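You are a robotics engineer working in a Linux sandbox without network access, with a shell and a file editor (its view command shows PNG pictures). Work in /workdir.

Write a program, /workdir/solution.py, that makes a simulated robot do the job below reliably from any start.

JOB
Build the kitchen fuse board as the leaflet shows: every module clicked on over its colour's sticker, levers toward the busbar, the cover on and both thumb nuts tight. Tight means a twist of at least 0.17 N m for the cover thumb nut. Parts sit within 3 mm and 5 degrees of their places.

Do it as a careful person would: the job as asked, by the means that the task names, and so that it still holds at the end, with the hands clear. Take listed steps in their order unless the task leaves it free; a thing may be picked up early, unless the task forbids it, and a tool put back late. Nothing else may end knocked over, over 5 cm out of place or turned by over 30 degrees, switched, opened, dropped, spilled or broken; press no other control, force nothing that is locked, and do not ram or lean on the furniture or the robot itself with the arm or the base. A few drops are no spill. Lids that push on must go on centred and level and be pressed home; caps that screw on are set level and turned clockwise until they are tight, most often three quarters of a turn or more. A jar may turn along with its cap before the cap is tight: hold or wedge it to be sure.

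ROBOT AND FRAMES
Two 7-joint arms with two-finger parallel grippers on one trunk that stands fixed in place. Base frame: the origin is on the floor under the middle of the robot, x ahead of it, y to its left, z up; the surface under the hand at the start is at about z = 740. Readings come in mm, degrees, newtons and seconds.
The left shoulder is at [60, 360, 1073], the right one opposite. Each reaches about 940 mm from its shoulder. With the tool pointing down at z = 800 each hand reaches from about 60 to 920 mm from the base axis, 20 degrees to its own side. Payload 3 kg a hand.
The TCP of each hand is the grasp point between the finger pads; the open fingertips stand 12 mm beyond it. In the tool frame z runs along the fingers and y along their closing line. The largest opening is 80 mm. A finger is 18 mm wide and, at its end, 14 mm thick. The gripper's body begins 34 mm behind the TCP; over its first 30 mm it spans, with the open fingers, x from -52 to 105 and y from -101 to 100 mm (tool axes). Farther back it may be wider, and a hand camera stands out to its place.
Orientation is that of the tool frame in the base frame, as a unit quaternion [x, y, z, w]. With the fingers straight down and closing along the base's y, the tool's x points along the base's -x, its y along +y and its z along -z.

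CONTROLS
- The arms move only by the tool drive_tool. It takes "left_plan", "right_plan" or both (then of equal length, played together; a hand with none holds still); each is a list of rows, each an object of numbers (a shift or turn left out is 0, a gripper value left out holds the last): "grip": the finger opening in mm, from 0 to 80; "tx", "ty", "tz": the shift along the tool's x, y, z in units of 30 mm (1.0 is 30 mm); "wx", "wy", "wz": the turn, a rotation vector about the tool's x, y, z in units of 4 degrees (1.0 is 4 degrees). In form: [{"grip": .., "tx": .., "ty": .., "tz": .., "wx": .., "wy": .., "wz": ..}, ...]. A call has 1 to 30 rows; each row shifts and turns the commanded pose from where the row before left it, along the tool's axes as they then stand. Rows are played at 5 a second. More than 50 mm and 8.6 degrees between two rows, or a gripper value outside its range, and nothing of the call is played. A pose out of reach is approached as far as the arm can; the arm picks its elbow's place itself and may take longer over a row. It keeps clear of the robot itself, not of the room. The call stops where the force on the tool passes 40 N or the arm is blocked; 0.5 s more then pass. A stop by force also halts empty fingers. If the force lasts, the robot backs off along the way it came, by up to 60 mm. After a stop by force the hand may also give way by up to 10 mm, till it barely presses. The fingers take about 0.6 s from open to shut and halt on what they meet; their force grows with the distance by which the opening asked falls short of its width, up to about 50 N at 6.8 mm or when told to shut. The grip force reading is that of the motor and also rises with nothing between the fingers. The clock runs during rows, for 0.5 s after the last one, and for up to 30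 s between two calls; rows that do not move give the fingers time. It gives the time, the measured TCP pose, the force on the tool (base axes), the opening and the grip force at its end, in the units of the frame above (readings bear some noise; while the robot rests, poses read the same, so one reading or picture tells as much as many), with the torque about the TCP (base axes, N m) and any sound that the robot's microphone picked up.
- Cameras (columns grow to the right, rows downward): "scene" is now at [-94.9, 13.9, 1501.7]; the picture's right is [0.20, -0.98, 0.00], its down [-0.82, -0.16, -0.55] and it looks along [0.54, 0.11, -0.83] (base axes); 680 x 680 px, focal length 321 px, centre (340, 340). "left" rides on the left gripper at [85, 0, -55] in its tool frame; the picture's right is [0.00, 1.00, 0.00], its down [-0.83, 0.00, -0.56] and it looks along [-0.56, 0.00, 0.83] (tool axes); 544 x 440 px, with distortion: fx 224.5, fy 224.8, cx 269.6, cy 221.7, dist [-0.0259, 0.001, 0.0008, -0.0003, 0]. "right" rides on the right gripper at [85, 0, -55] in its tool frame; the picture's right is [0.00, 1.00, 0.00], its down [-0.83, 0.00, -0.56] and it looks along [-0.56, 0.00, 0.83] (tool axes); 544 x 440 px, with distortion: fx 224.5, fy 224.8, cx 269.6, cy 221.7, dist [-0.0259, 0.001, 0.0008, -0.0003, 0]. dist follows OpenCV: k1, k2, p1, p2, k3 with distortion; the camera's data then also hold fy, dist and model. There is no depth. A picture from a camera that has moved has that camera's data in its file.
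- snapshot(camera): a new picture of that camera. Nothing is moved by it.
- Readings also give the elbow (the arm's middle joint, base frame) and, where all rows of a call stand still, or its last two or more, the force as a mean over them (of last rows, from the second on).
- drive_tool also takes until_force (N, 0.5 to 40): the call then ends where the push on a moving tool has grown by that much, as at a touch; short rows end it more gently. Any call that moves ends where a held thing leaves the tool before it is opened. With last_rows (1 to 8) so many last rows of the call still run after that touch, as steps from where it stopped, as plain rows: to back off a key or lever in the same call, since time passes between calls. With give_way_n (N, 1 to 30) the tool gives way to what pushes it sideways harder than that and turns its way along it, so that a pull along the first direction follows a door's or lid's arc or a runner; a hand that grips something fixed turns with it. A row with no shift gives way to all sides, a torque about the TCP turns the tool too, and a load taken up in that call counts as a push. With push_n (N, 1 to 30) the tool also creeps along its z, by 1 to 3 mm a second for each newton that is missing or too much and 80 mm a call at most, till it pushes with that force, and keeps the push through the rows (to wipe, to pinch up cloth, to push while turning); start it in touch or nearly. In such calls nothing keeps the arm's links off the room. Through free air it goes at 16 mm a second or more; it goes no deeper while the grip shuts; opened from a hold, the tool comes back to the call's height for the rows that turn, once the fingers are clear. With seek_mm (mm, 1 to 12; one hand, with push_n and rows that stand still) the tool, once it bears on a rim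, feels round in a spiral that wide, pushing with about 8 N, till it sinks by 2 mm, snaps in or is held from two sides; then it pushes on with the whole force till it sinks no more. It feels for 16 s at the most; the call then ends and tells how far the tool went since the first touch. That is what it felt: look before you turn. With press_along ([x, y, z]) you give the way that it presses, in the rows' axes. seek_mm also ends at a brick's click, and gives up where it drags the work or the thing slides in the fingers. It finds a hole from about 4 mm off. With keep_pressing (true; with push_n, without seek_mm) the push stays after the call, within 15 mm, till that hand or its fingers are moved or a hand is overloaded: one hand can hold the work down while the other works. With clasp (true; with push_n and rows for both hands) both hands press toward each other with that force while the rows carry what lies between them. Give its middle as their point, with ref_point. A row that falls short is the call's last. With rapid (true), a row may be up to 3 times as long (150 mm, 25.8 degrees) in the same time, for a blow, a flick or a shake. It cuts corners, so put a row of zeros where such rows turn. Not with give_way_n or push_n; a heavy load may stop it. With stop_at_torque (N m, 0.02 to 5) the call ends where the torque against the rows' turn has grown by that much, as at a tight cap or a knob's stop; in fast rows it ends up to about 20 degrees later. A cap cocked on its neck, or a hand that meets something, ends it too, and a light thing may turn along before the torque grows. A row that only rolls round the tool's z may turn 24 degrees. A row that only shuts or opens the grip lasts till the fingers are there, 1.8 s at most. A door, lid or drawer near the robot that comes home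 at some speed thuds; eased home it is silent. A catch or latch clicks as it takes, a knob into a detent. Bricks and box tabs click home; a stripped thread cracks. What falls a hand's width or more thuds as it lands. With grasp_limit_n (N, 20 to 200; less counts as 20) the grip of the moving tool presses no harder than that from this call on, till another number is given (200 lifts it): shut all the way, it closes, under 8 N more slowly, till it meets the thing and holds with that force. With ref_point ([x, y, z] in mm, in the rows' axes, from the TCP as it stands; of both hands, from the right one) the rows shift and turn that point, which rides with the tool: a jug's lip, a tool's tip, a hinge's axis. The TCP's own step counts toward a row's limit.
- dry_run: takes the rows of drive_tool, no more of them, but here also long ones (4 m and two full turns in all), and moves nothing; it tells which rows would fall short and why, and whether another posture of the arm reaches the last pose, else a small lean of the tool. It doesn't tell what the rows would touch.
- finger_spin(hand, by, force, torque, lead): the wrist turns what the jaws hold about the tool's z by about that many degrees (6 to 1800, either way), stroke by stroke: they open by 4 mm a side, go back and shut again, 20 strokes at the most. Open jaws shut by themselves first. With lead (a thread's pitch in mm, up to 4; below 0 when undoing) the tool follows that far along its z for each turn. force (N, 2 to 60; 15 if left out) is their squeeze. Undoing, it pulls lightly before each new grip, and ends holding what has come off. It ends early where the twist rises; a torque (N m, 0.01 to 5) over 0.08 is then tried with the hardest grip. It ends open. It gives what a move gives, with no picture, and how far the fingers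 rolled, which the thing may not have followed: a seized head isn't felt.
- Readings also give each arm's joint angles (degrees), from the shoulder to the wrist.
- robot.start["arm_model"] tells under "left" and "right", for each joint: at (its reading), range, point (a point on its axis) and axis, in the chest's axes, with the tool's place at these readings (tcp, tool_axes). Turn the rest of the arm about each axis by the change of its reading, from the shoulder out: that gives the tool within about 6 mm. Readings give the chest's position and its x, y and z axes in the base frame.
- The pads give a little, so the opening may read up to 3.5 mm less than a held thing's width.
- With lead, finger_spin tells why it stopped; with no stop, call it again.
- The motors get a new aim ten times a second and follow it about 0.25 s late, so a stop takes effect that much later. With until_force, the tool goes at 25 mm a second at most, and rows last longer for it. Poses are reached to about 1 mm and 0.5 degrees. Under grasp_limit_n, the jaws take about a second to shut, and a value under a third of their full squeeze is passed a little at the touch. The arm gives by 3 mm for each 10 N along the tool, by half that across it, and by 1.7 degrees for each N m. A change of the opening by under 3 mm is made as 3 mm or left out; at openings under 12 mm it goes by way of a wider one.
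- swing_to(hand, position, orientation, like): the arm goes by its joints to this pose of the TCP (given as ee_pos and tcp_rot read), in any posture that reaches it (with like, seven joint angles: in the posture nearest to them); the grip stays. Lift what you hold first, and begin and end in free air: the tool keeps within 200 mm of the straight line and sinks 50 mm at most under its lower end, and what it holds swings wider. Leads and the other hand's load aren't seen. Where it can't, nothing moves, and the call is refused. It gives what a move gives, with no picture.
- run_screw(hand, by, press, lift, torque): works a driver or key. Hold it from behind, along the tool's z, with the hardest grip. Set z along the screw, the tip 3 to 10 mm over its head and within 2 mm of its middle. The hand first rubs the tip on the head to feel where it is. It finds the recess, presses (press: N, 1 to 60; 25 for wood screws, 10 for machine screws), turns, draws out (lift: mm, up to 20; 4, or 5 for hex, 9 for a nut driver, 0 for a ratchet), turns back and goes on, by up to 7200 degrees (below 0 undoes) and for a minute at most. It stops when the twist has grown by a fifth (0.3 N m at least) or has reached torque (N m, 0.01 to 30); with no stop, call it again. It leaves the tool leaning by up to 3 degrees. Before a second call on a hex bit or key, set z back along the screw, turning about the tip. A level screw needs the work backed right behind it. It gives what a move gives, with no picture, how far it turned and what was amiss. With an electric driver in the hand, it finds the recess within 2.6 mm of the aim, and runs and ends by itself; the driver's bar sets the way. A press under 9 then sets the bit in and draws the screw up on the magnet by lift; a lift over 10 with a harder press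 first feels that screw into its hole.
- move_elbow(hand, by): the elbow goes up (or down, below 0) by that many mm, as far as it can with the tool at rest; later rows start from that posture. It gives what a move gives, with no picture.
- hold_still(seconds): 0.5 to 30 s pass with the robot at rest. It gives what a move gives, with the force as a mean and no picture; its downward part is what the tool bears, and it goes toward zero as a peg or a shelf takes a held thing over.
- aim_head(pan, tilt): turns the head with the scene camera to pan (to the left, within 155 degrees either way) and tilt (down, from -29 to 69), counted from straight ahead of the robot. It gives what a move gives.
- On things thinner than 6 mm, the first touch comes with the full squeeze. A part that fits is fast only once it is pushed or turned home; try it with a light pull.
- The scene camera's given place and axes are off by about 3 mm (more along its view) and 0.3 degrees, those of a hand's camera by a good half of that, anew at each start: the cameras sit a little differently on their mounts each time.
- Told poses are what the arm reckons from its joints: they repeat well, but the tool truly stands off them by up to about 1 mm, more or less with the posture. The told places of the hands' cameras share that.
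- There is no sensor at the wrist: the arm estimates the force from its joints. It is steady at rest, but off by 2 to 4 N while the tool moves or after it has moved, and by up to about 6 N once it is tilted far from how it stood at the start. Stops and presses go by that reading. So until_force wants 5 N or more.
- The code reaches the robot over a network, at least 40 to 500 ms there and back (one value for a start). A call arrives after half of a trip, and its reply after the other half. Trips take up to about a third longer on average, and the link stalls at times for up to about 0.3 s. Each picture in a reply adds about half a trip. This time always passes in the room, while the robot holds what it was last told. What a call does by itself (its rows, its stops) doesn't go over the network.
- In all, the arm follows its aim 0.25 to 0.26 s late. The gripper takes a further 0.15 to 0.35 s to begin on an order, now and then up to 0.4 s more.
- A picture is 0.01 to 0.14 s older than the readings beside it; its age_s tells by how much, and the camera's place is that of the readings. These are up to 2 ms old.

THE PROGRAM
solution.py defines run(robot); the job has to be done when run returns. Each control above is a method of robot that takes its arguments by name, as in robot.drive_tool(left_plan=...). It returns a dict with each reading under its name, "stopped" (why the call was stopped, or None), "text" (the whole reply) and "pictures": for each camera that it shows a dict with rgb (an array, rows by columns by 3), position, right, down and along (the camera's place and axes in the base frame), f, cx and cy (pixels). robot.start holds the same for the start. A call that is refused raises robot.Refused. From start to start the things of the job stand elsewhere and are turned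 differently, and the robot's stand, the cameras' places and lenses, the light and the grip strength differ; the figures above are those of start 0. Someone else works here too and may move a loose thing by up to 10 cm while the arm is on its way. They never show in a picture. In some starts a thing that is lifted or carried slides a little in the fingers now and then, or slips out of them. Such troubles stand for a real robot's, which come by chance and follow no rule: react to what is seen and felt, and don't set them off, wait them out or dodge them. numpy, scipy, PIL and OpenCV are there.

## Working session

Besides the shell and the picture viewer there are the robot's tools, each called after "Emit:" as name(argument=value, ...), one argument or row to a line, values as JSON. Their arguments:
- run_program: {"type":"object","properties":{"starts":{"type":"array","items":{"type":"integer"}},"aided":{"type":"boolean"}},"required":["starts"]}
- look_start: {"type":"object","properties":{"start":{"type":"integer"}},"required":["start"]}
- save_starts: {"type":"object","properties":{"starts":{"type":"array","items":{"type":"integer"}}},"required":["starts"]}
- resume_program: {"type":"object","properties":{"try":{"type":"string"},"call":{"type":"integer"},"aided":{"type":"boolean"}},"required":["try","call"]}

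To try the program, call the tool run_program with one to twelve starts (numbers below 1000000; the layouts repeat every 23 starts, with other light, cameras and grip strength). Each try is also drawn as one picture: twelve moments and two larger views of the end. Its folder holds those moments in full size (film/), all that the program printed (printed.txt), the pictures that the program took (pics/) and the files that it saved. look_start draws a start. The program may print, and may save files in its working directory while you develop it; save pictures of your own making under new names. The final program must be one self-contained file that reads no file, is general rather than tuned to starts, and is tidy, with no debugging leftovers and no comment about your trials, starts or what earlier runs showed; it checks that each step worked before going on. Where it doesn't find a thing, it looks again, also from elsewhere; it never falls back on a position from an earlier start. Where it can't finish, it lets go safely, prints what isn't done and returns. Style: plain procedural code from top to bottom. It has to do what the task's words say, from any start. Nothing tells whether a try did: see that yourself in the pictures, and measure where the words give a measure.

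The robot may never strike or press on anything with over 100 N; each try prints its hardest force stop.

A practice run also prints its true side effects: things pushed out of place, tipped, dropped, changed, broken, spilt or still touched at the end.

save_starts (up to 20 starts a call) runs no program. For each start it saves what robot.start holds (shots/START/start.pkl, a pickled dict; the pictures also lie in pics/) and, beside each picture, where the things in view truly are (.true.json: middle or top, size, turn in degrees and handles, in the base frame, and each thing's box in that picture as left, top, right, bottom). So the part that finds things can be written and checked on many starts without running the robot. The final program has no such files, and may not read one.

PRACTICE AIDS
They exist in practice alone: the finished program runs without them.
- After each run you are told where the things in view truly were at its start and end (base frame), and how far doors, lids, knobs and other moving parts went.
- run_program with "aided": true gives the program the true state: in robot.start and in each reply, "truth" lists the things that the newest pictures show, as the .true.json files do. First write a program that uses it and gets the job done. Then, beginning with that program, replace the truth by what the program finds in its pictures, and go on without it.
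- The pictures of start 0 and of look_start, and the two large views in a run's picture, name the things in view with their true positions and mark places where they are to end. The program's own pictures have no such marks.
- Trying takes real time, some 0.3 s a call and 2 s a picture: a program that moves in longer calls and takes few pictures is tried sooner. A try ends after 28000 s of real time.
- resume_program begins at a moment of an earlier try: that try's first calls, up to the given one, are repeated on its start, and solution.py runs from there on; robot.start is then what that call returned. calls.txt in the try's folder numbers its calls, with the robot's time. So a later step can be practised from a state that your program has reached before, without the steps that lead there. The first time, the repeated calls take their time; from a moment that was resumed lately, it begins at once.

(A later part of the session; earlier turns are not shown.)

```bash
cd /workdir && ls src tools exp && wc -l src/* && cat build.sh && cat src/00_head.py src/10_geometry.py src/20_models.py
```

```text
exp:
dev.py
e1.py
e10.py
e11.py
e12.py
e13.py
e14.py
e15.py
e2.py
e3.py
e4.py
e5.py
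e6.py
e7.py
e8.py
e9.py
lib0.py

src:
00_head.py
10_geometry.py
20_models.py
30_vision.py
35_search.py
40_arm.py
50_obstacles.py
60_plan.py
70_survey.py
80_handle.py
85_insert.py
90_run.py

tools:
cam.py
close.py
crop.py
d.py
edit.py
env.py
fit.py
fv.py
lg.sh
list.py
mcase.py
mfinger.py
mont.py
mparts.py
refine.py
tplan.py
tsearch.py
why.py
why2.py
zoom.py
   62 src/00_head.py
   39 src/10_geometry.py
  167 src/20_models.py
  163 src/30_vision.py
  254 src/35_search.py
  187 src/40_arm.py
  126 src/50_obstacles.py
  235 src/60_plan.py
  100 src/70_survey.py
   92 src/80_handle.py
  174 src/85_insert.py
   48 src/90_run.py
 1647 total
#!/bin/bash
# ./build.sh [exp files]   dev build;  RES=runs/x/stateNNNN.pkl ./build.sh ... embeds a state;  ./build.sh final
cd /workdir
if [ "$1" = final ]; then cat src/*.py | python tools/strip.py > solution.py
else cat src/*.py exp/dev.py > solution.py; for f in "$@"; do cat exp/$f.py >> solution.py; done
  if [ -n "$RES" ]; then python -c "import base64,zlib;print('RESUME =',base64.b64encode(zlib.compress(open('$RES','rb').read())))" >> solution.py; fi
fi
python -m py_compile solution.py; python -m pyflakes solution.py 2>/dev/null
"""Builds the kitchen fuse board in the leaflet's order."""
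import re
from functools import lru_cache

import cv2
import numpy as np
from scipy.spatial.transform import Rotation

JOB = {}                                   # all that is known during one run
MODELS = {}
GRASPS = {}
SIDE = {'left': 1, 'right': -1}
SHOULDER = (60.0, 360.0, 1073.0)
STRETCH = 712                              # the farthest that a wrist gets from its shoulder
EASY_LOW = np.array([-150, -90, -150, 30, -150, -25, -209.0])
EASY_HIGH = np.array([150, 95, 150, 168, 150, 170, 119.0])
CAMERA_AT, CAMERA_LEAN = (85.2, 0.0, -55.4), -34.2
COLOURS = ('table', 'white', 'grey', 'dark', 'red', 'yellow', 'orange', 'pink', 'purple', 'blue', 'green')

# Places in the case: x along the rail from the red end, y from the busbar toward the notches.
RAIL = (('red', -81, 2), ('yellow', -45, 2), ('dark', -18, 1), ('purple', 0, 1), ('blue', 18, 1), ('orange', 36, 1),
        ('pink', 54, 1), ('green', 72, 1), ('white', 90, 1))
SOCKETS = {'earth bar': (-45.0, 57.8), 'neutral bar': (45.0, 57.8)}
BUSBAR = (10.0, -53.0)
STUDS = ((-104.0, 56.0), (104.0, -56.0))

BODY_ROW = 380                             # below this row of its picture the hand hides the view
FINGER_EDGES = (((9.05, 1.5, 9.53), (9.05, 13.2, 9.53)), ((9.05, 9.15, 8), (9.05, 9.15, -4.1)),
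                ((9.05, 14.21, 8), (9.05, 14.21, -4.1)), ((7.5, 8.02, -5.63), (-5, 8.02, -5.63)),
                ((-8.07, 1.5, -5.63), (-8.07, 6.1, -5.63)), ((9.05, 3, -5.63), (9.05, 8.1, -5.63)),
                ((9.05, 17.02, -8), (10, 24, -20)))

# Log colour ratios (red over green, blue over green) of the paints, against white.
HUES = {'red': (1.1, -0.05), 'yellow': (0.22, -1.1), 'orange': (0.7, -0.55), 'pink': (0.62, 0.3), 'purple': (0.55, 1.0),
        'blue': (-0.5, 0.8), 'green': (-0.8, -0.62)}
WARMTH = (0.72, -0.69)                     # the way in which sunlight shifts them
CELL, LAYER, LAYERS = 2.5, 4.0, 22         # the grid in which things are searched
UPRIGHT, SIDES, ENDS, TOP = [(0, 0, 0)], [(0, 90, 0), (0, -90, 0)], [(90, 0, 0), (-90, 0, 0)], [(0, 180, 0)]
TWO_WAY = ('grommet', 'end stop', 'white module', 'earth bar', 'neutral bar')   # the same when turned end for end
SEARCH_ORDER = (('case', 'cover'),
                ('busbar', 'earth bar', 'neutral bar', *(colour + ' module' for colour in HUES)),
                ('dark module', 'white module', 'end stop'), ('nut', 'grommet'))
LEAST_MERIT = 0.07
AREA = (120, -600), (1080, 600)            # the part of the room that is searched
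FARTHEST = 990                             # no hand gets at a thing that is farther ahead
TALLEST = 300                              # nothing on the table is taken to be higher
LEAFLET_SLOPE = 1.8                        # the leaflet leans back, which the views from above cannot tell
MARGINS = (12, 7, 4, 2.5, 1.5, 0.6)        # the steps in which clearance is measured
LET_GO = {'grommet': 8, 'cover': 19}       # how far above its seat the fingers may have to leave a thing
RELEASE = 4                                # by how much they open there

# Where the left hand stands for each survey picture (x, y, yaw, pitch); the right hand stands 400 mm to its right.
SURVEY = ((330, 300, 0, 20), (330, 100, 0, 20), (500, 100, 0, 34), (500, 300, 0, 34), (620, 300, 180, 34), (620, 100, 180, 34),
          (800, 100, 180, 34), (800, 300, 180, 34))
SURVEY_HEIGHT = 1050
PARK = (380, 460, 1330)
# How far above its seat a thing begins to enter it.
ENTRY = {'grommet': 23, 'busbar': 11, 'earth bar': 8, 'neutral bar': 8, 'cover': 20, 'nut': 14}
HOVER = 85                                 # from this height over its seat a thing is lined up
GAP = 1.2                                  # by so much more it keeps off its neighbour on the rail until it snaps on
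PRESS = 45                                 # N
TIGHT = 0.17                               # N m

# ---------------------------------------------------------------- poses (4 x 4, mm and degrees)

def frame(at=(0, 0, 0), turn=(0, 0, 0)):
    """Pose from a place and a rotation vector."""
    pose = np.eye(4)
    pose[:3, :3] = Rotation.from_rotvec(turn, degrees=True).as_matrix()
    pose[:3, 3] = at
    return pose


def flat(x, y, z, yaw=0.0):
    return frame((x, y, z), (0, 0, yaw))


def raised(pose, dz):
    return frame((0, 0, dz)) @ pose


def apply(pose, points):
    return np.asarray(points, float) @ np.swapaxes(pose[..., :3, :3], -1, -2) + pose[..., None, :3, 3]


def rotation_vector(pose):
    return Rotation.from_matrix(pose[..., :3, :3]).as_rotvec(degrees=True)


def wrap(angle):
    return (angle + 180.0) % 360.0 - 180.0


def hand_pose(at, yaw, pitch=0.0):
    """Tool pointing down, closing line level. A positive pitch lifts the camera's side."""
    return flat(*at, yaw) @ frame(turn=(0, 180 + pitch, 0))


def yaw_pitch(tool):
    yaw = np.degrees(np.arctan2(-tool[..., 0, 1], tool[..., 1, 1]))
    return yaw, np.degrees(np.arctan2(tool[..., 2, 0], -tool[..., 2, 2]))

# ---------------------------------------------------------------- what the things look like
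# Each thing is a set of coloured blocks in its own frame: z up from its foot, as it stands in the board.

def block(x, y, z, colour='white'):
    """A span is (from, to), or a half width about zero."""
    spans = [sorted(span) if isinstance(span, tuple) else (-span, span) for span in (x, y, z)]
    return np.array(spans, float).T, COLOURS.index(colour)


def about(middle, half):
    return middle - half, middle + half


def case_blocks():
    blocks = [block(125, 80, (0, 3)), block(125, (-80, -77), (0, 30)), block(125, (77, 80), (0, 10)),
              block(112.3, 17.5, (3, 11.3), 'grey')]
    blocks += [block(about(x, 1.5), 80, (0, 30)) for x in (-123.5, 123.5)]
    blocks += [block(span, (77, 80), (0, 30)) for span in ((-125, -64), (-40, -12), (12, 40), (64, 125))]
    blocks += [block(about(x, units * 9 - 1.5), (-4.9, 17.35), (11, 11.6), colour) for colour, x, units in RAIL]
    blocks += [block(about(x, 6.9), (-13.4, -8.45), (11, 11.6), 'dark') for x in range(-100, 101, 25)]
    for side in (1, -1):
        for x, y in SOCKETS.values():
            blocks += [block(about(x, 27.4), about(y + side * 8.7, 1), (3, 9.4), 'dark'),
                       block(about(x + side * 29, 1.3), about(y, 7.6), (3, 9.4), 'dark')]
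        blocks += [block(about(BUSBAR[0] + side * 50, 5.7), about(BUSBAR[1] + y, 1), (3, 14), 'dark') for y in (-5.25, 5.25)]
        blocks.append(block(about(BUSBAR[0] + side * 72, 1.25), about(BUSBAR[1], 4.7), (3, 11.9), 'dark'))
    for x, y in STUDS:
        blocks += [block(about(x, 4.5), about(y, 4.5), (3, 55), 'yellow'), block(about(x, 2.7), about(y, 2.7), (55, 72), 'grey')]
    return blocks


def module_blocks(colour, units):
    half = units * 9 - 0.5
    blocks = [block(half, 40, (6, 48)), block(half, (18, 40), (0, 6)), block(half, (-40, -18), (0, 6)),
              block(half, 22.5, (48, 66))]
    if colour != 'white':
        blocks += [block(half - 2, (-12.8, -5), (66, 73.7), colour), block(half - 0.6, (15.1, 21.2), (66, 66.3), colour),
                   block(half - 1.6, (-5, 2.8), (66, 66.3), 'dark')]
    return blocks


def bar_blocks(colour):
    return [block(6.9, 27, (0, 22), colour), block(4, 24, (22, 31), 'yellow'),
            *(block(2, about(y, 2), (31, 32.8), 'grey') for y in range(-20, 21, 8))]


def kind_blocks():
    kinds = {colour + ' module': module_blocks(colour, units) for colour, _, units in RAIL}
    kinds['case'] = case_blocks()
    kinds['cover'] = [block(125, (23, 80), (0, 28)), block(125, (-80, -23), (0, 28)), block((99.6, 125), 23, (0, 28)),
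                      block((-125, -99.6), 23, (0, 28)), block(62, (38, 66), (28, 28.3), 'yellow')]
    kinds['grommet'] = [block(5.8, 11.5, (3, 22.8), 'dark')] + [block(span, 14.7, (0, 22.8), 'dark') for span in ((2.2, 5.8), (-5.8, -2.2))]
    kinds['busbar'] = [block(69.9, 3.65, (0, 27), 'yellow')]
    kinds['busbar'] += [block(about(x, 2.4), (3.65, 12.25), (22.8, 24), 'orange') for x in range(-64, 63, 18)]
    kinds['earth bar'], kinds['neutral bar'] = bar_blocks('green'), bar_blocks('blue')
    kinds['end stop'] = [block(4.5, 24, (6, 38), 'grey')] + [block(4.5, span, (0, 6), 'grey') for span in ((18, 24), (-24, -18))]
    kinds['nut'] = [block(x, y, (0, 16), 'dark') for x, y in ((11, 4.6), (8.4, 8.4), (4.6, 11))]
    kinds['nut'] += [block(x, y, (16, 16.3), 'yellow') for x, y in ((3, (2.8, 4.6)), (3, (-4.6, -2.8)), ((2.8, 4.6), 3), ((-4.6, -2.8), 3))]
    return kinds


def holder(points, boxes):
    """For each point the last box that holds it, or -1."""
    inside = ((points[:, None] > boxes[:, 0]) & (points[:, None] < boxes[:, 1])).all(2)
    return np.where(inside.any(1), len(boxes) - 1 - inside[:, ::-1].argmax(1), -1)


def spread(low, high, spacing):
    count = max(1, int(round((high - low) / spacing)))
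    return low + (np.arange(count) + 0.5) / count * (high - low)


def edge_samples(boxes, colours, spacing):
    """Points on the edges that show, and the edges' directions."""
    points, axes = [], []
    for box in boxes:
        for axis in np.flatnonzero(box[1] - box[0] > 1.9):
            spans = [spread(box[0, k] + 0.5, box[1, k] - 0.5, spacing) if k == axis else box[:, k] for k in range(3)]
            points.append(np.stack(np.meshgrid(*spans), -1).reshape(-1, 3))
            axes += [axis] * len(points[-1])
    points, axes, unit = np.concatenate(points), np.array(axes), np.eye(3)
    around = np.stack([holder(points + 0.1 * (a * unit[axes - 1] + b * unit[axes - 2]), boxes)
                       for a in (1, -1) for b in (1, -1)], 1)
    shows = (around >= 0).sum(1) % 2 == 1
    shows |= (around < 0).any(1) & (np.diff(np.sort(np.append(colours, -1)[around], 1)) > 0).all(1, where=[False, True, True])
    return points[shows], unit[axes[shows]]


def face_samples(boxes, colours, spacing):
    """Points on the outer faces, with their normals and colours."""
    points, normals, paints = [], [], []
    for box, colour in zip(boxes, colours):
        for axis in range(3):
            for end in (0, 1):
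                spans = [box[end:end + 1, k] if k == axis else spread(box[0, k], box[1, k], spacing) for k in range(3)]
                grid = np.stack(np.meshgrid(*spans), -1).reshape(-1, 3)
                normal = np.eye(3)[axis] * (2 * end - 1)
                grid = grid[holder(grid + 0.1 * normal, boxes) < 0]
                if np.delete(box[1] - box[0], axis).min() > 1:
                    points += list(grid)
                    normals += [normal] * len(grid)
                    paints += [colour] * len(grid)
    return np.array(points), np.array(normals), np.array(paints)


def rings_of(kind):
    """The round edges of a thing, all level: x, y, z and radius."""
    if kind.endswith('module') and kind != 'white module':
        return [(x, y, 48.1, 4) for x in ((-9, 9) if kind in ('red module', 'yellow module') else (0,)) for y in (-31, 31)]
    return {'cover': [(x, y, 28.1, 3.5) for x, y in STUDS],
            'nut': [(0, 0, 16, 12), (0, 0, 0, 12), (0, 0, 16.3, 4.8), (0, 0, 16.3, 2.7)]}.get(kind, [])


def ring_samples(x, y, z, radius):
    turn = np.linspace(0, 2 * np.pi, int(3 * radius) + 6, endpoint=False)
    return np.c_[x + radius * np.cos(turn), y + radius * np.sin(turn), z + 0 * turn], np.c_[-np.sin(turn), np.cos(turn), 0 * turn]


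def build_model(kind, blocks):
    boxes, colours = np.array([box for box, _ in blocks]), np.array([colour for _, colour in blocks])
    size = np.ptp(boxes.reshape(-1, 3), axis=0).max()
    spacing = 5.0 if size > 200 else 3.0 if size > 60 else 2.0
    straight = [] if kind == 'nut' else [edge_samples(boxes, colours, 0.8 * spacing)]
    edges, directions = (np.concatenate(part) for part in zip(*straight, *(ring_samples(*ring) for ring in rings_of(kind))))
    faces, normals, paints = face_samples(boxes, colours, spacing)
    MODELS[kind] = {'boxes': boxes, 'colours': colours, 'edges': edges, 'directions': directions, 'faces': faces, 'normals': normals,
                    'paints': paints, 'middle': (edges.min(0) + edges.max(0)) / 2, 'radius': np.linalg.norm(np.ptp(edges, axis=0)) / 2}


def add_to_case(kind, seat):
    """From now on the thing counts as a part of the case."""
    case, part = MODELS['case'], MODELS[kind]
    build_model('case', [*zip(case['boxes'], case['colours']), *zip(np.sort(apply(seat, part['boxes']), 1), part['colours'])])


@lru_cache(maxsize=200)
def finger_boxes(gap):
    steps = ((9.1, 14.3, (-6, 12)), (9.3, 18, (-10, -6)), (9.6, 21, (-15, -10)), (10, 24, (-20, -15)), (10.3, 25.5, (-25, -20)),
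             (10.5, 26.5, (-36, -25)))
    return np.array([block(half, (side * gap / 2, side * (gap / 2 + thick)), z)[0] for side in (1, -1) for half, thick, z in steps])


@lru_cache
def body_boxes():
    """The gripper's body, its camera and the wrist in the tool frame."""
    spans = ((19, 102, (-46, -34)), ((-52, 33), 102, (-75, -45)), (33, 102, (-100, -75)), ((72, 96), 17, (-84, -50)),
             ((30, 115), 17, (-92, -66)), (48, 48, (-150, -100)))
    return np.array([block(*span)[0] for span in spans])


def crosses(points, directions, boxes, reach=1.0):
    """Whether the rays from the points meet any of the boxes within reach times their length."""
    directions = np.where(abs(directions) < 1e-6, 1e-6, directions).astype(np.float32)
    enter, leave = np.float32(0), np.float32(reach)
    for k in range(3):
        low, high = ((boxes[:, end, k] - points[:, k, None]).astype(np.float32) / directions[..., k, None] for end in (0, 1))
        enter, leave = np.maximum(enter, np.minimum(low, high)), np.minimum(leave, np.maximum(low, high))
    return (enter < leave).any(1)


def grown(boxes, margin):
    return boxes + np.array([-margin, margin])[:, None]


def corners(boxes):
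    return boxes[..., np.arange(8)[:, None] >> [0, 1, 2] & 1, [0, 1, 2]].reshape(-1, 3)
```

```bash
cd /workdir && cat src/30_vision.py src/35_search.py
```

```text
# ---------------------------------------------------------------- pictures and fitting models to them

def project(view, points):
    """Pixel places and depths."""
    local = (points - view['camera'][:3, 3]) @ view['camera'][:3, :3]
    depth = np.maximum(local[..., 2:], 1.0)
    return local[..., :2] / depth * view['focal'] + view['centre'], depth[..., 0]


def sample(image, pixels, method=cv2.INTER_LINEAR):
    """Image values at a rows x columns array of pixel places."""
    return cv2.remap(image, pixels.astype(np.float32), None, method, borderMode=cv2.BORDER_REPLICATE)


def make_view(picture, hand, tcp, gap):
    """An undistorted picture with the poses of its camera and of the tool that carries it."""
    focal, centre = picture['f'], np.array([picture['cx'], picture['cy']]) - 0.5
    lens = np.array([[focal, 0, centre[0]], [0, picture.get('fy', focal), centre[1]], [0, 0, 1]])
    maps = cv2.initUndistortRectifyMap(lens, np.array(picture.get('dist', np.zeros(5))), None,
                                       np.array([[focal, 0, centre[0]], [0, focal, centre[1]], [0, 0, 1]]),
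                                       picture['rgb'].shape[1::-1], cv2.CV_32FC1)
    axes = Rotation.from_matrix(np.array([picture[axis] for axis in ('right', 'down', 'along')]).T).as_matrix()
    tool = frame(tcp)
    tool[:3, :3] = axes @ JOB['mounts'][hand][:3, :3].T
    return {'image': cv2.remap(np.ascontiguousarray(picture['rgb']), *maps, cv2.INTER_CUBIC), 'focal': focal, 'centre': centre,
            'hand': hand, 'gap': gap, 'tool': tool, 'camera': tool @ JOB['mounts'][hand]}


def edge_offsets(view, pixels, normals, blur):
    """How far along its normal the picture's edge lies from each pixel place, and how sure that is (0 to 1)."""
    if 'smooth' not in view:
        view['smooth'] = cv2.GaussianBlur(255 * (view['image'] / np.float32(255)) ** 0.75, (0, 0), 0.5).astype(np.float16)
    steps = np.arange(-int(2.5 * blur + 2), int(2.5 * blur + 2) + 0.1, 0.5)
    across = pixels[:, None] + steps[:, None] * normals[:, None]
    smooth = view['smooth'].astype(np.float32)
    profile = sum(sample(smooth, across + aside * normals[:, None, ::-1] * [1, -1], cv2.INTER_CUBIC) for aside in (-1, 0, 1)) / 3
    slope = np.linalg.norm(profile[:, 2:] - profile[:, :-2], axis=2)
    before, peak, after = slope[:, :-2], slope[:, 1:-1], slope[:, 2:]
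    strength = np.where((peak > before) & (peak >= after) & (peak > 4), peak / (peak + 18), 0)
    place = steps[2:-2] + np.clip(0.25 * (before - after) / np.minimum(before - 2 * peak + after, -1e-6), -0.5, 0.5)
    weight = strength * np.exp(-0.5 * (place / blur) ** 2)
    return (weight * place).sum(1) / (weight.sum(1) + 1e-9), weight.max(1)


def in_sight(view, points, things):
    """Which points the camera sees past the hand and the given things."""
    pixels, depth = project(view, points)
    eye = view['camera'][:3, 3]
    seen = (depth > 25) & (pixels > 5).all(1) & (pixels < [view['image'].shape[1] - 6, BODY_ROW]).all(1)
    screens = [(view['tool'], grown(finger_boxes(view['gap']), 1.2))]
    screens += [(thing['pose'], grown(MODELS[thing['kind']]['boxes'], -0.1)) for thing in things]
    for pose, boxes in screens:
        inward = np.linalg.inv(pose)
        local, bounds = apply(inward, points), np.array([[boxes[:, 0].min(0), boxes[:, 1].max(0)]])
        rays = apply(inward, [eye]) - local
        near = np.flatnonzero(seen & crosses(local, rays, bounds))
        seen[near] = ~crosses(local[near], rays[near], boxes)
    return seen


def showing_edges(view, thing, others):
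    """The edges that a picture can show: of black things only the outline."""
    model = MODELS[thing['kind']]
    seen = in_sight(view, apply(thing['pose'], model['edges']), [thing, *others])
    if thing['kind'] in ('grommet', 'nut'):
        eye = apply(np.linalg.inv(thing['pose']), [view['camera'][:3, 3]])
        brass = (thing['kind'] == 'nut') & (np.hypot(*model['edges'][:, :2].T) < 6)
        seen &= brass | ~crosses(model['edges'], model['edges'] - eye, grown(model['boxes'], -0.4))
    return seen


def edge_terms(view, points, directions, centre, blur):
    """Offsets of the picture's edges, their weights, and how the model's edges move with a shift or a turn about centre."""
    pixels, depth = project(view, points)
    along = project(view, points + 0.1 * directions)[0] - pixels
    length = np.linalg.norm(along, axis=1, keepdims=True) + 1e-9
    normals = along[:, ::-1] * [1, -1] / length
    offsets, weights = edge_offsets(view, pixels, normals, blur)
    gradient = np.c_[normals * view['focal'], -((pixels - view['centre']) * normals).sum(1)] / depth[:, None] @ view['camera'][:3, :3].T
    return offsets, weights, np.minimum(1, length[:, 0] * 15), np.c_[gradient, np.radians(np.cross(points - centre, gradient))]


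def fit(thing, views, freedom, others=(), blurs=(3, 2, 1.5, 1, 0.7, 0.7), axes=np.eye(3)):
    """The thing with its pose drawn onto the edges in the views. freedom: expected shifts and turns, along and about axes."""
    model, pose = MODELS[thing['kind']], thing['pose']
    centre = apply(pose, [model['middle']])[0]
    basis = np.kron(np.eye(2), axes) * freedom
    change, normal, sharpness = np.zeros(6), np.eye(6), 0.0
    for count, blur in enumerate(blurs):
        points, directions = apply(pose, model['edges']), model['directions'] @ pose[:3, :3].T
        if count % 3 == 0:
            sights = [showing_edges(view, dict(thing, pose=pose), others) for view in views]
        normal, pull, found, sought = np.eye(6), -change, 0.0, 1e-9
        for view, seen in zip(views, sights):
            if seen.sum() > 4:
                offsets, weights, shares, rates = edge_terms(view, points[seen], directions[seen], centre, blur)
                found, sought = found + weights @ shares, sought + shares.sum()
                rates = rates @ basis
                weighted = rates.T * weights * shares / max(blur, 0.7) ** 2
                normal, pull = normal + weighted @ rates, pull + weighted @ offsets
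        change = change + np.linalg.solve(normal, pull)
        step = basis @ change
        pose = frame(centre + step[:3], step[3:]) @ frame(-centre) @ thing['pose']
        sharpness = found / sought
    return dict(thing, pose=pose, sharpness=sharpness, samples=sought, doubt=np.sqrt(np.diag(np.linalg.inv(normal))) * freedom)


def edge_support(view, points, directions, moves):
    """For each of the moves (poses in the base frame), how well the moved edges lie on edges of the picture (0 to 1)."""
    smooth = cv2.GaussianBlur(255 * (view['image'] / np.float32(255)) ** 0.75, (0, 0), 0.8)
    across, down = (cv2.Sobel(smooth, -1, *order) / 8 for order in ((1, 0), (0, 1)))
    tensor = np.dstack([(across * across).sum(2), 2 * (across * down).sum(2), (down * down).sum(2)])
    along = project(view, points + 0.1 * directions)[0] - project(view, points)[0]
    length = np.linalg.norm(along, axis=1) + 1e-9
    x, y = along[:, 1] / length, -along[:, 0] / length
    shares, support = np.minimum(1, 15 * length), []
    for first in range(0, len(moves), 1000):
        values = sample(tensor, project(view, apply(moves[first:first + 1000], points))[0])
        slope = np.sqrt(np.maximum((values * np.float32(np.c_[x * x, x * y, y * y])).sum(2), 0))
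        support.append(slope / (slope + 10) @ shares / shares.sum())
    return np.concatenate(support)


def likely_poses(thing, view, others, axes, spans, count):
    """Poses from which to fit a thing that may have moved. spans: the shifts and turns to try, along and about the axes."""
    model, seen = MODELS[thing['kind']], showing_edges(view, thing, others)
    if seen.sum() < 10:
        return []
    seen = np.flatnonzero(seen)[::seen.sum() // 200 + 1]
    steps = np.stack(np.meshgrid(*spans, indexing='ij'), -1).reshape(-1, 6)
    moves, centre = np.tile(np.eye(4), (len(steps), 1, 1)), centre_of(thing)
    moves[:, :3, :3] = Rotation.from_rotvec(steps[:, 3:] @ axes.T, degrees=True).as_matrix()
    moves[:, :3, 3] = centre + steps[:, :3] @ axes.T - moves[:, :3, :3] @ centre
    support = edge_support(view, apply(thing['pose'], model['edges'][seen]), model['directions'][seen] @ thing['pose'][:3, :3].T, moves)
    steps[:, 3:] *= np.radians(model['radius'])
    poses = []
    for _ in range(count):
        best = support.argmax()
        poses.append(moves[best] @ thing['pose'])
        support[np.linalg.norm(steps - steps[best], axis=1) < 3] = 0
    return poses


def calibrate(view):
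    """How the camera really sits on the hand, from the open fingers' edges in its picture."""
    share = np.linspace(0, 1, 10)[:, None]
    ends = np.array(FINGER_EDGES, float) + [0, view['gap'] / 2, 0]
    ends = np.concatenate([ends, ends * [1, -1, 1]])
    points = apply(view['tool'], (ends[:, :1] * (1 - share) + ends[:, 1:] * share).reshape(-1, 3))
    directions = np.repeat(ends[:, 1] - ends[:, 0], 10, 0) @ view['tool'][:3, :3].T
    directions /= np.linalg.norm(directions, axis=1, keepdims=True)
    grey = cv2.GaussianBlur(view['image'].astype(np.float32).mean(2), (0, 0), 1)
    slopes = np.dstack([cv2.Sobel(grey, -1, 0, 1), -cv2.Sobel(grey, -1, 1, 0)]) / 8
    along = project(view, points + 0.1 * directions)[0] - project(view, points)[0]
    shifts = np.stack(np.meshgrid(*[np.arange(-7, 7.1, 0.7)] * 3), -1).reshape(-1, 3)
    slope = abs((sample(slopes, project(view, points + shifts[:, None])[0]) * along).sum(2)) / np.linalg.norm(along, axis=1)
    shift = shifts[(slope / (slope + 8)).mean(1).argmax()]
    for blur in (1.5, 1, 1, 0.7, 0.7):
        offsets, weights, _, rates = edge_terms(view, points + shift, directions, 0, blur)
        weighted = rates[:, :3].T * weights
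        shift = shift + np.linalg.solve(weighted @ rates[:, :3] + 0.1 * np.eye(3), weighted @ offsets)
    return -shift @ view['tool'][:3, :3]

# ---------------------------------------------------------------- finding things

def chroma(image):
    logs = np.log(image.astype(np.float32) + 12)
    return logs[..., ::2] - logs[..., 1:2]


def ground_grid(low, high, step):
    return np.stack(np.meshgrid(np.arange(low[0], high[0], step), np.arange(low[1], high[1], step), [JOB['table']]), -1)[:, :, 0]


def balance(hand, views):
    """Learns how white and the table look in this hand's camera."""
    ground = ground_grid((220, -250), (900, 250), 6).reshape(-1, 3)
    pixels = np.concatenate([view['image'][tuple(project(view, ground[in_sight(view, ground, [])])[0].astype(int).T[::-1])]
                             for view in views if view['hand'] == hand])
    tints = chroma(pixels)
    level = np.where(pixels.max(1) < 248, pixels.min(1), 0)
    white = np.median(tints[level >= np.percentile(level, 93)], 0)
    table = np.median(tints[np.linalg.norm(tints - white, axis=1) > 0.12], 0)
    for _ in range(3):
        table = tints[np.linalg.norm(tints - table, axis=1) < 0.07].mean(0)
    JOB['tints'][hand] = white, table - white


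def like(tints, hue, shares, width, leeway=0.0):
    """How near the tints are to some share of the hue. With leeway, warmer or cooler light matters less."""
    squeeze = np.float32(np.eye(2) - leeway * np.outer(WARMTH, WARMTH))
    tints, hue = tints @ squeeze, np.float32(hue) @ squeeze
    share = np.clip(tints @ hue / (hue @ hue), *shares)
    return np.exp(-0.5 * ((tints - share[..., None] * hue) ** 2).sum(2) / width ** 2)


def memberships(view):
    """For each pixel, how much it looks like each of COLOURS (0 to 255)."""
    if 'colours' not in view:
        white, table = JOB['tints'][view['hand']]
        image = cv2.GaussianBlur(view['image'], (0, 0), 0.6)
        tint, level = chroma(image) - white, image.max(2).astype(np.float32)
        strength = np.linalg.norm(tint, axis=2)

        tabletop, plain = like(tint, table, (0.75, 1.6), 0.065, 0.6), like(tint, table, (-0.2, 0.1), 0.07, 0.5)
        level /= np.median(level[tabletop > 0.5]) if (tabletop > 0.5).mean() > 0.03 else 0.6 * np.median(level)
        layers = [tabletop * (1 - plain) * np.clip(level * 8 - 0.8, 0, 1), plain * np.clip(level * 2 - 0.7, 0, 1),
                  plain * np.clip(level * 4 - 0.8, 0, 1) * np.clip(2.6 - level, 0.4, 1),
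                  like(tint, table, (-0.4, 0.2), 0.14) * np.clip(2.0 - level * 2, 0.15, 1)]
        layers += [like(tint, HUES[name], (0.4, 1.5), 0.04 + 0.16 * strength) * np.clip(strength * 8 - 0.8, 0, 1) * (1 - tabletop)
                   for name in COLOURS[4:]]
        view['colours'] = (255 * np.dstack(layers)).astype(np.uint8)
    return view['colours']


def open_pixels(view):
    """For each pixel the cosine of its ray against straight down, and 0 where the hand is in the way."""
    rows, columns = np.indices(view['image'].shape[:2])
    rays = np.dstack([(columns - view['centre'][0]) / view['focal'], (rows - view['centre'][1]) / view['focal'], 0 * rows + 1])
    steep = np.clip(-rays @ view['camera'][2, :3] / np.linalg.norm(rays, axis=2), 0, 1).astype(np.float32)
    steep[BODY_ROW:] = 0
    for box in grown(finger_boxes(view['gap']), 1.5):
        outline = project(view, apply(view['tool'], corners(box)))[0]
        cv2.fillConvexPoly(steep, cv2.convexHull(outline.astype(np.int32)), 0)
    return steep


def plane_picture(view, image, low, size, step, height):
    """The image as it falls on a level grid at that height over the table."""
    to_camera = np.linalg.inv(view['camera'])[:3] @ np.array([[step, 0, low[0]], [0, step, low[1]], [0, 0, JOB['table'] + height], [0, 0, 1]])
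    lens = np.array([[view['focal'], 0, view['centre'][0]], [0, view['focal'], view['centre'][1]], [0, 0, 1]])
    return cv2.warpPerspective(image, lens @ to_camera, size, flags=cv2.INTER_LINEAR | cv2.WARP_INVERSE_MAP)


def colour_volume(views, low, high):
    """How well the views agree on each colour, at each place over a patch of the table."""
    size = tuple(int(n) for n in np.ceil((np.array(high) - low) / CELL))
    layered = []
    for view in views:
        weight = open_pixels(view) ** 4
        stack = (np.dstack([memberships(view), np.full(weight.shape, 255, np.uint8)]) * weight[..., None]).astype(np.uint8)
        layered.append([np.ascontiguousarray(stack[..., k:k + 4]) for k in (0, 4, 8)])
    volume = np.zeros((LAYERS, size[1], size[0], len(COLOURS)), np.uint8)
    for layer in range(LAYERS):
        total = np.zeros((size[1], size[0], 12), np.uint16)
        for view, images in zip(views, layered):
            total += np.dstack([plane_picture(view, image, low, size, CELL, layer * LAYER) for image in images])
        volume[layer] = total[..., :-1] * (255 / (total[..., -1:] + np.float32(8)))
    return {'values': volume, 'low': np.array(low, float)}


def resting(kind, turn):
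    """The pose of a thing that is turned so and rests on the plane z = 0, with its middle over the origin."""
    pose = frame(turn=turn) @ frame(-MODELS[kind]['middle'])
    return raised(pose, -apply(pose, MODELS[kind]['boxes'].reshape(-1, 3))[:, 2].min())


def template(kind, turn):
    """Points on a resting thing's top with their colours, and points just beside it that must not have those colours."""
    model = MODELS[kind]
    if turn not in model.setdefault('templates', {}):
        pose, half = resting(kind, turn), int(model['radius']) + 10
        heights, paints = np.zeros((2, 2 * half, 2 * half), np.uint8)
        boxes = np.sort(apply(pose, model['boxes']), 1)
        for index in np.argsort(boxes[:, 1, 2], kind='stable'):
            (x0, y0), (x1, y1) = np.round(boxes[index, :, :2] + half).astype(int)
            heights[y0:y1, x0:x1], paints[y0:y1, x0:x1] = round(boxes[index, 1, 2]), model['colours'][index]
        points, colours, weights, anchor = [], [], [], None
        for paint in sorted(set(paints.ravel()) - {0}, key=lambda c: (c > 3, (paints == c).sum() if c > 3 else -int(c))):
            mask = (paints == paint).astype(np.uint8)
            depth = cv2.distanceTransform(mask, cv2.DIST_L2, 3)
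            tops = cv2.dilate(heights * mask, np.ones((11, 11), np.uint8))
            beside = (tops > 0) & (cv2.dilate(mask, np.ones((5, 5), np.uint8)) == 0) & (heights <= tops + 1)
            for area, levels, sign in ((depth >= min(1.9, depth.max()), heights, 1.0), (beside, tops, -0.7)):
                rows, columns = np.nonzero(area)
                count = int(np.clip(mask.sum() ** 0.5, 6, 40))
                chosen = np.random.default_rng(0).permutation(len(rows))[:count]
                points += [(columns[k] + 0.5 - half, rows[k] + 0.5 - half, levels[rows[k], columns[k]]) for k in chosen]
                colours += [paint] * len(chosen)
                weights += [sign * count ** -0.4] * len(chosen)
            if anchor is None or paint > 3 and depth.max() > 1.8:
                row, column = np.unravel_index(depth.argmax(), depth.shape)
                anchor = np.array([column + 0.5 - half, row + 0.5 - half, 0]), int(round(heights[row, column] / LAYER)), paint
        rows, columns = np.nonzero(abs(cv2.distanceTransform((paints == 0).astype(np.uint8), cv2.DIST_L2, 3) - 7) < 1)
        chosen = np.random.default_rng(0).permutation(len(rows))[:16]
        points += [(columns[k] + 0.5 - half, rows[k] + 0.5 - half, min(8, heights.max())) for k in chosen]
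        colours += [0] * len(chosen)
        weights = np.float32(weights + [0.4 * np.clip(weights, 0, None).sum() / len(chosen)] * len(chosen))
        model['templates'][turn] = (np.array(points) - anchor[0], np.array(colours), weights / weights.clip(0).sum() / 255,
                                    frame(-anchor[0]) @ pose, anchor[1:])
    return model['templates'][turn]


def proposals(volume, kind, turn, allowed, count):
    """The best places for a thing resting that way."""
    points, colours, weights, pose, (layer, paint) = template(kind, turn)
    values = volume['values']
    likeness = (values[min(layer, LAYERS - 1), :, :, paint] * allowed).ravel()
    cells = np.argsort(-likeness.astype(int), kind='stable')[:6000 if paint <= 3 else 1500]
    cells = cells[likeness[cells] > 25].astype(np.int32)
    rows, columns = np.divmod(cells, values.shape[2])
    period = 360 if turn not in UPRIGHT else 1 if kind == 'nut' else 180 if kind in TWO_WAY else 360
    yaws = np.arange(0, period, min(10, 220 / MODELS[kind]['radius']))
    scores = np.zeros((len(yaws), len(cells)), np.float32)
    for k, yaw in enumerate(yaws):
        x, y, z = np.round(apply(flat(0, 0, 0, yaw), points) / [CELL, CELL, LAYER]).astype(np.int32).T
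        offsets = (((np.minimum(z, LAYERS - 1) * values.shape[1] + y) * values.shape[2] + x) * len(COLOURS) + colours).astype(np.int32)
        scores[k] = values.take(cells[:, None] * len(COLOURS) + offsets, mode='clip') @ weights
    found = []
    while len(found) < count and scores.size and scores.max() > 0.1:
        k, cell = np.unravel_index(scores.argmax(), scores.shape)
        x, y = volume['low'] + CELL * np.array([columns[cell], rows[cell]])
        found.append({'kind': kind, 'pose': flat(x, y, JOB['table'], yaws[k]) @ pose, 'match': float(scores[k, cell])})
        scores[np.ix_(abs(wrap(yaws - yaws[k])) < 35, np.hypot(rows - rows[cell], columns - columns[cell]) < 6)] = 0
    return found


def colour_match(thing, views, others):
    """How well the faces that the views show have the model's colours (0 to 1)."""
    model = MODELS[thing['kind']]
    points, normals = apply(thing['pose'], model['faces'][::3]), model['normals'][::3] @ thing['pose'][:3, :3].T
    sums, areas = np.zeros((2, len(COLOURS)))
    for view in views:
        rays = view['camera'][:3, 3] - points
        facing = (normals * rays).sum(1) / np.linalg.norm(rays, axis=1)
        seen = np.flatnonzero(facing > 0.2)
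        seen = seen[in_sight(view, points[seen], [thing, *others])]
        columns, rows = np.round(project(view, points[seen])[0]).astype(int).T
        paints = model['paints'][::3][seen]
        shaded = np.where(paints == 1, 2, paints)
        likeness = np.maximum(memberships(view)[rows, columns, paints], memberships(view)[rows, columns, shaded]) / 255
        np.add.at(sums, paints, likeness * facing[seen])
        np.add.at(areas, paints, facing[seen])
    return (sums / (areas + 1e-9)) @ areas ** 0.4 / ((areas ** 0.4).sum() + 1e-9)


def centre_of(thing):
    return apply(thing['pose'], [MODELS[thing['kind']]['middle']])[0]


def nearby(point, things, distance):
    return [thing for thing in things if np.linalg.norm(centre_of(thing) - point) < distance + MODELS[thing['kind']]['radius']]


def overlaps(thing, others):
    for other in nearby(centre_of(thing), others, MODELS[thing['kind']]['radius']):
        for one, two in ((thing, other), (other, thing)):
            model = MODELS[one['kind']]
            points = apply(np.linalg.inv(two['pose']) @ one['pose'], (model['faces'] - 2.5 * model['normals'])[::5])
            bounds = MODELS[two['kind']]['boxes']
            if (holder(points, grown(np.array([[bounds[:, 0].min(0), bounds[:, 1].max(0)]]), -1.0)) >= 0).mean() > 0.08:
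                return True
    return False


def best_views(views, thing, count):
    points = apply(thing['pose'], MODELS[thing['kind']]['edges'][::12])
    merit = [in_sight(view, points, []).mean() / np.linalg.norm(view['camera'][:3, 3] - centre_of(thing)) ** 2 for view in views]
    return [views[k] for k in np.argsort(merit)[::-1][:count]]


def ways_to_rest(kind):
    if kind in ('case', 'cover'):
        return UPRIGHT
    if kind == 'busbar':
        return UPRIGHT + ENDS
    if kind in ('grommet', 'end stop', 'white module', 'earth bar', 'neutral bar'):
        return UPRIGHT + SIDES[:1]
    if kind == 'nut':
        return UPRIGHT
    return UPRIGHT + SIDES


def candidates(volume, views, kind, others, allowed, count):
    """Places where a thing of that kind may be, fitted and rated."""
    tried = []
    for turn in ways_to_rest(kind):
        tried += [thing for thing in proposals(volume, kind, turn, allowed, 3 * count + 3) if not overlaps(thing, others)][:2 * count + 1]
    fitted = []
    for thing in tried:
        if thing['match'] > 0.35 * max(other['match'] for other in tried):
            chosen, around = best_views(views, thing, 5), nearby(centre_of(thing), others, 120)
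            thing = fit(thing, chosen, np.array([3, 3, 0.3, 0.05, 0.05, 5]), around)
            thing['colour'] = colour_match(thing, chosen, around)
            usual = 0.85 if kind == 'busbar' and thing['pose'][2, 2] < 0.5 else 1.0
            fitted.append(dict(thing, merit=usual * thing['match'] ** 0.5 * thing['colour'] * thing['sharpness']))
    return fitted


def search(volume, views, kinds, others, allowed):
    """One thing for each of the kinds, as far as they are seen, apart from each other and from the others."""
    found = []
    for group in SEARCH_ORDER:
        wanted, free = [kind for kind in kinds if kind in group], allowed.astype(np.uint8)
        if 'case' not in group:
            free &= 1 - cv2.morphologyEx((volume['values'][0, :, :, 0] < 50).astype(np.uint8), cv2.MORPH_OPEN, np.ones((50, 50), np.uint8))
        free[:, max(0, int((FARTHEST - volume['low'][0]) / CELL)):] = 0
        for other in [*others, *found]:
            outline = (apply(other['pose'], MODELS[other['kind']]['edges'])[:, :2] - volume['low']) / CELL
            cv2.fillConvexPoly(free, cv2.convexHull(np.round(outline).astype(np.int32)), 0)
        fitted = [thing for kind in dict.fromkeys(wanted)
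                  for thing in candidates(volume, views, kind, [*others, *found], free, wanted.count(kind))]
        JOB.setdefault('debug', []).extend(fitted)  #dev
        for thing in sorted(fitted, key=lambda thing: -thing['merit']):
            if thing['kind'] in wanted and thing['merit'] > LEAST_MERIT and not overlaps(thing, [*others, *found]):
                wanted.remove(thing['kind'])
                found.append(thing)
    return found


def table_outline(volume):
    """The cells of the volume's grid that lie over the table."""
    top = cv2.morphologyEx((volume['values'][0, :, :, 0] > 128).astype(np.uint8), cv2.MORPH_OPEN, np.ones((7, 7), np.uint8))
    _, labels, stats, _ = cv2.connectedComponentsWithStats(top)
    large = np.flatnonzero(stats[1:, 4] > 0.1 * stats[1:, 4].max()) + 1
    return cv2.fillConvexPoly(np.zeros_like(top), cv2.convexHull(cv2.findNonZero(np.isin(labels, large).astype(np.uint8))), 1)
```

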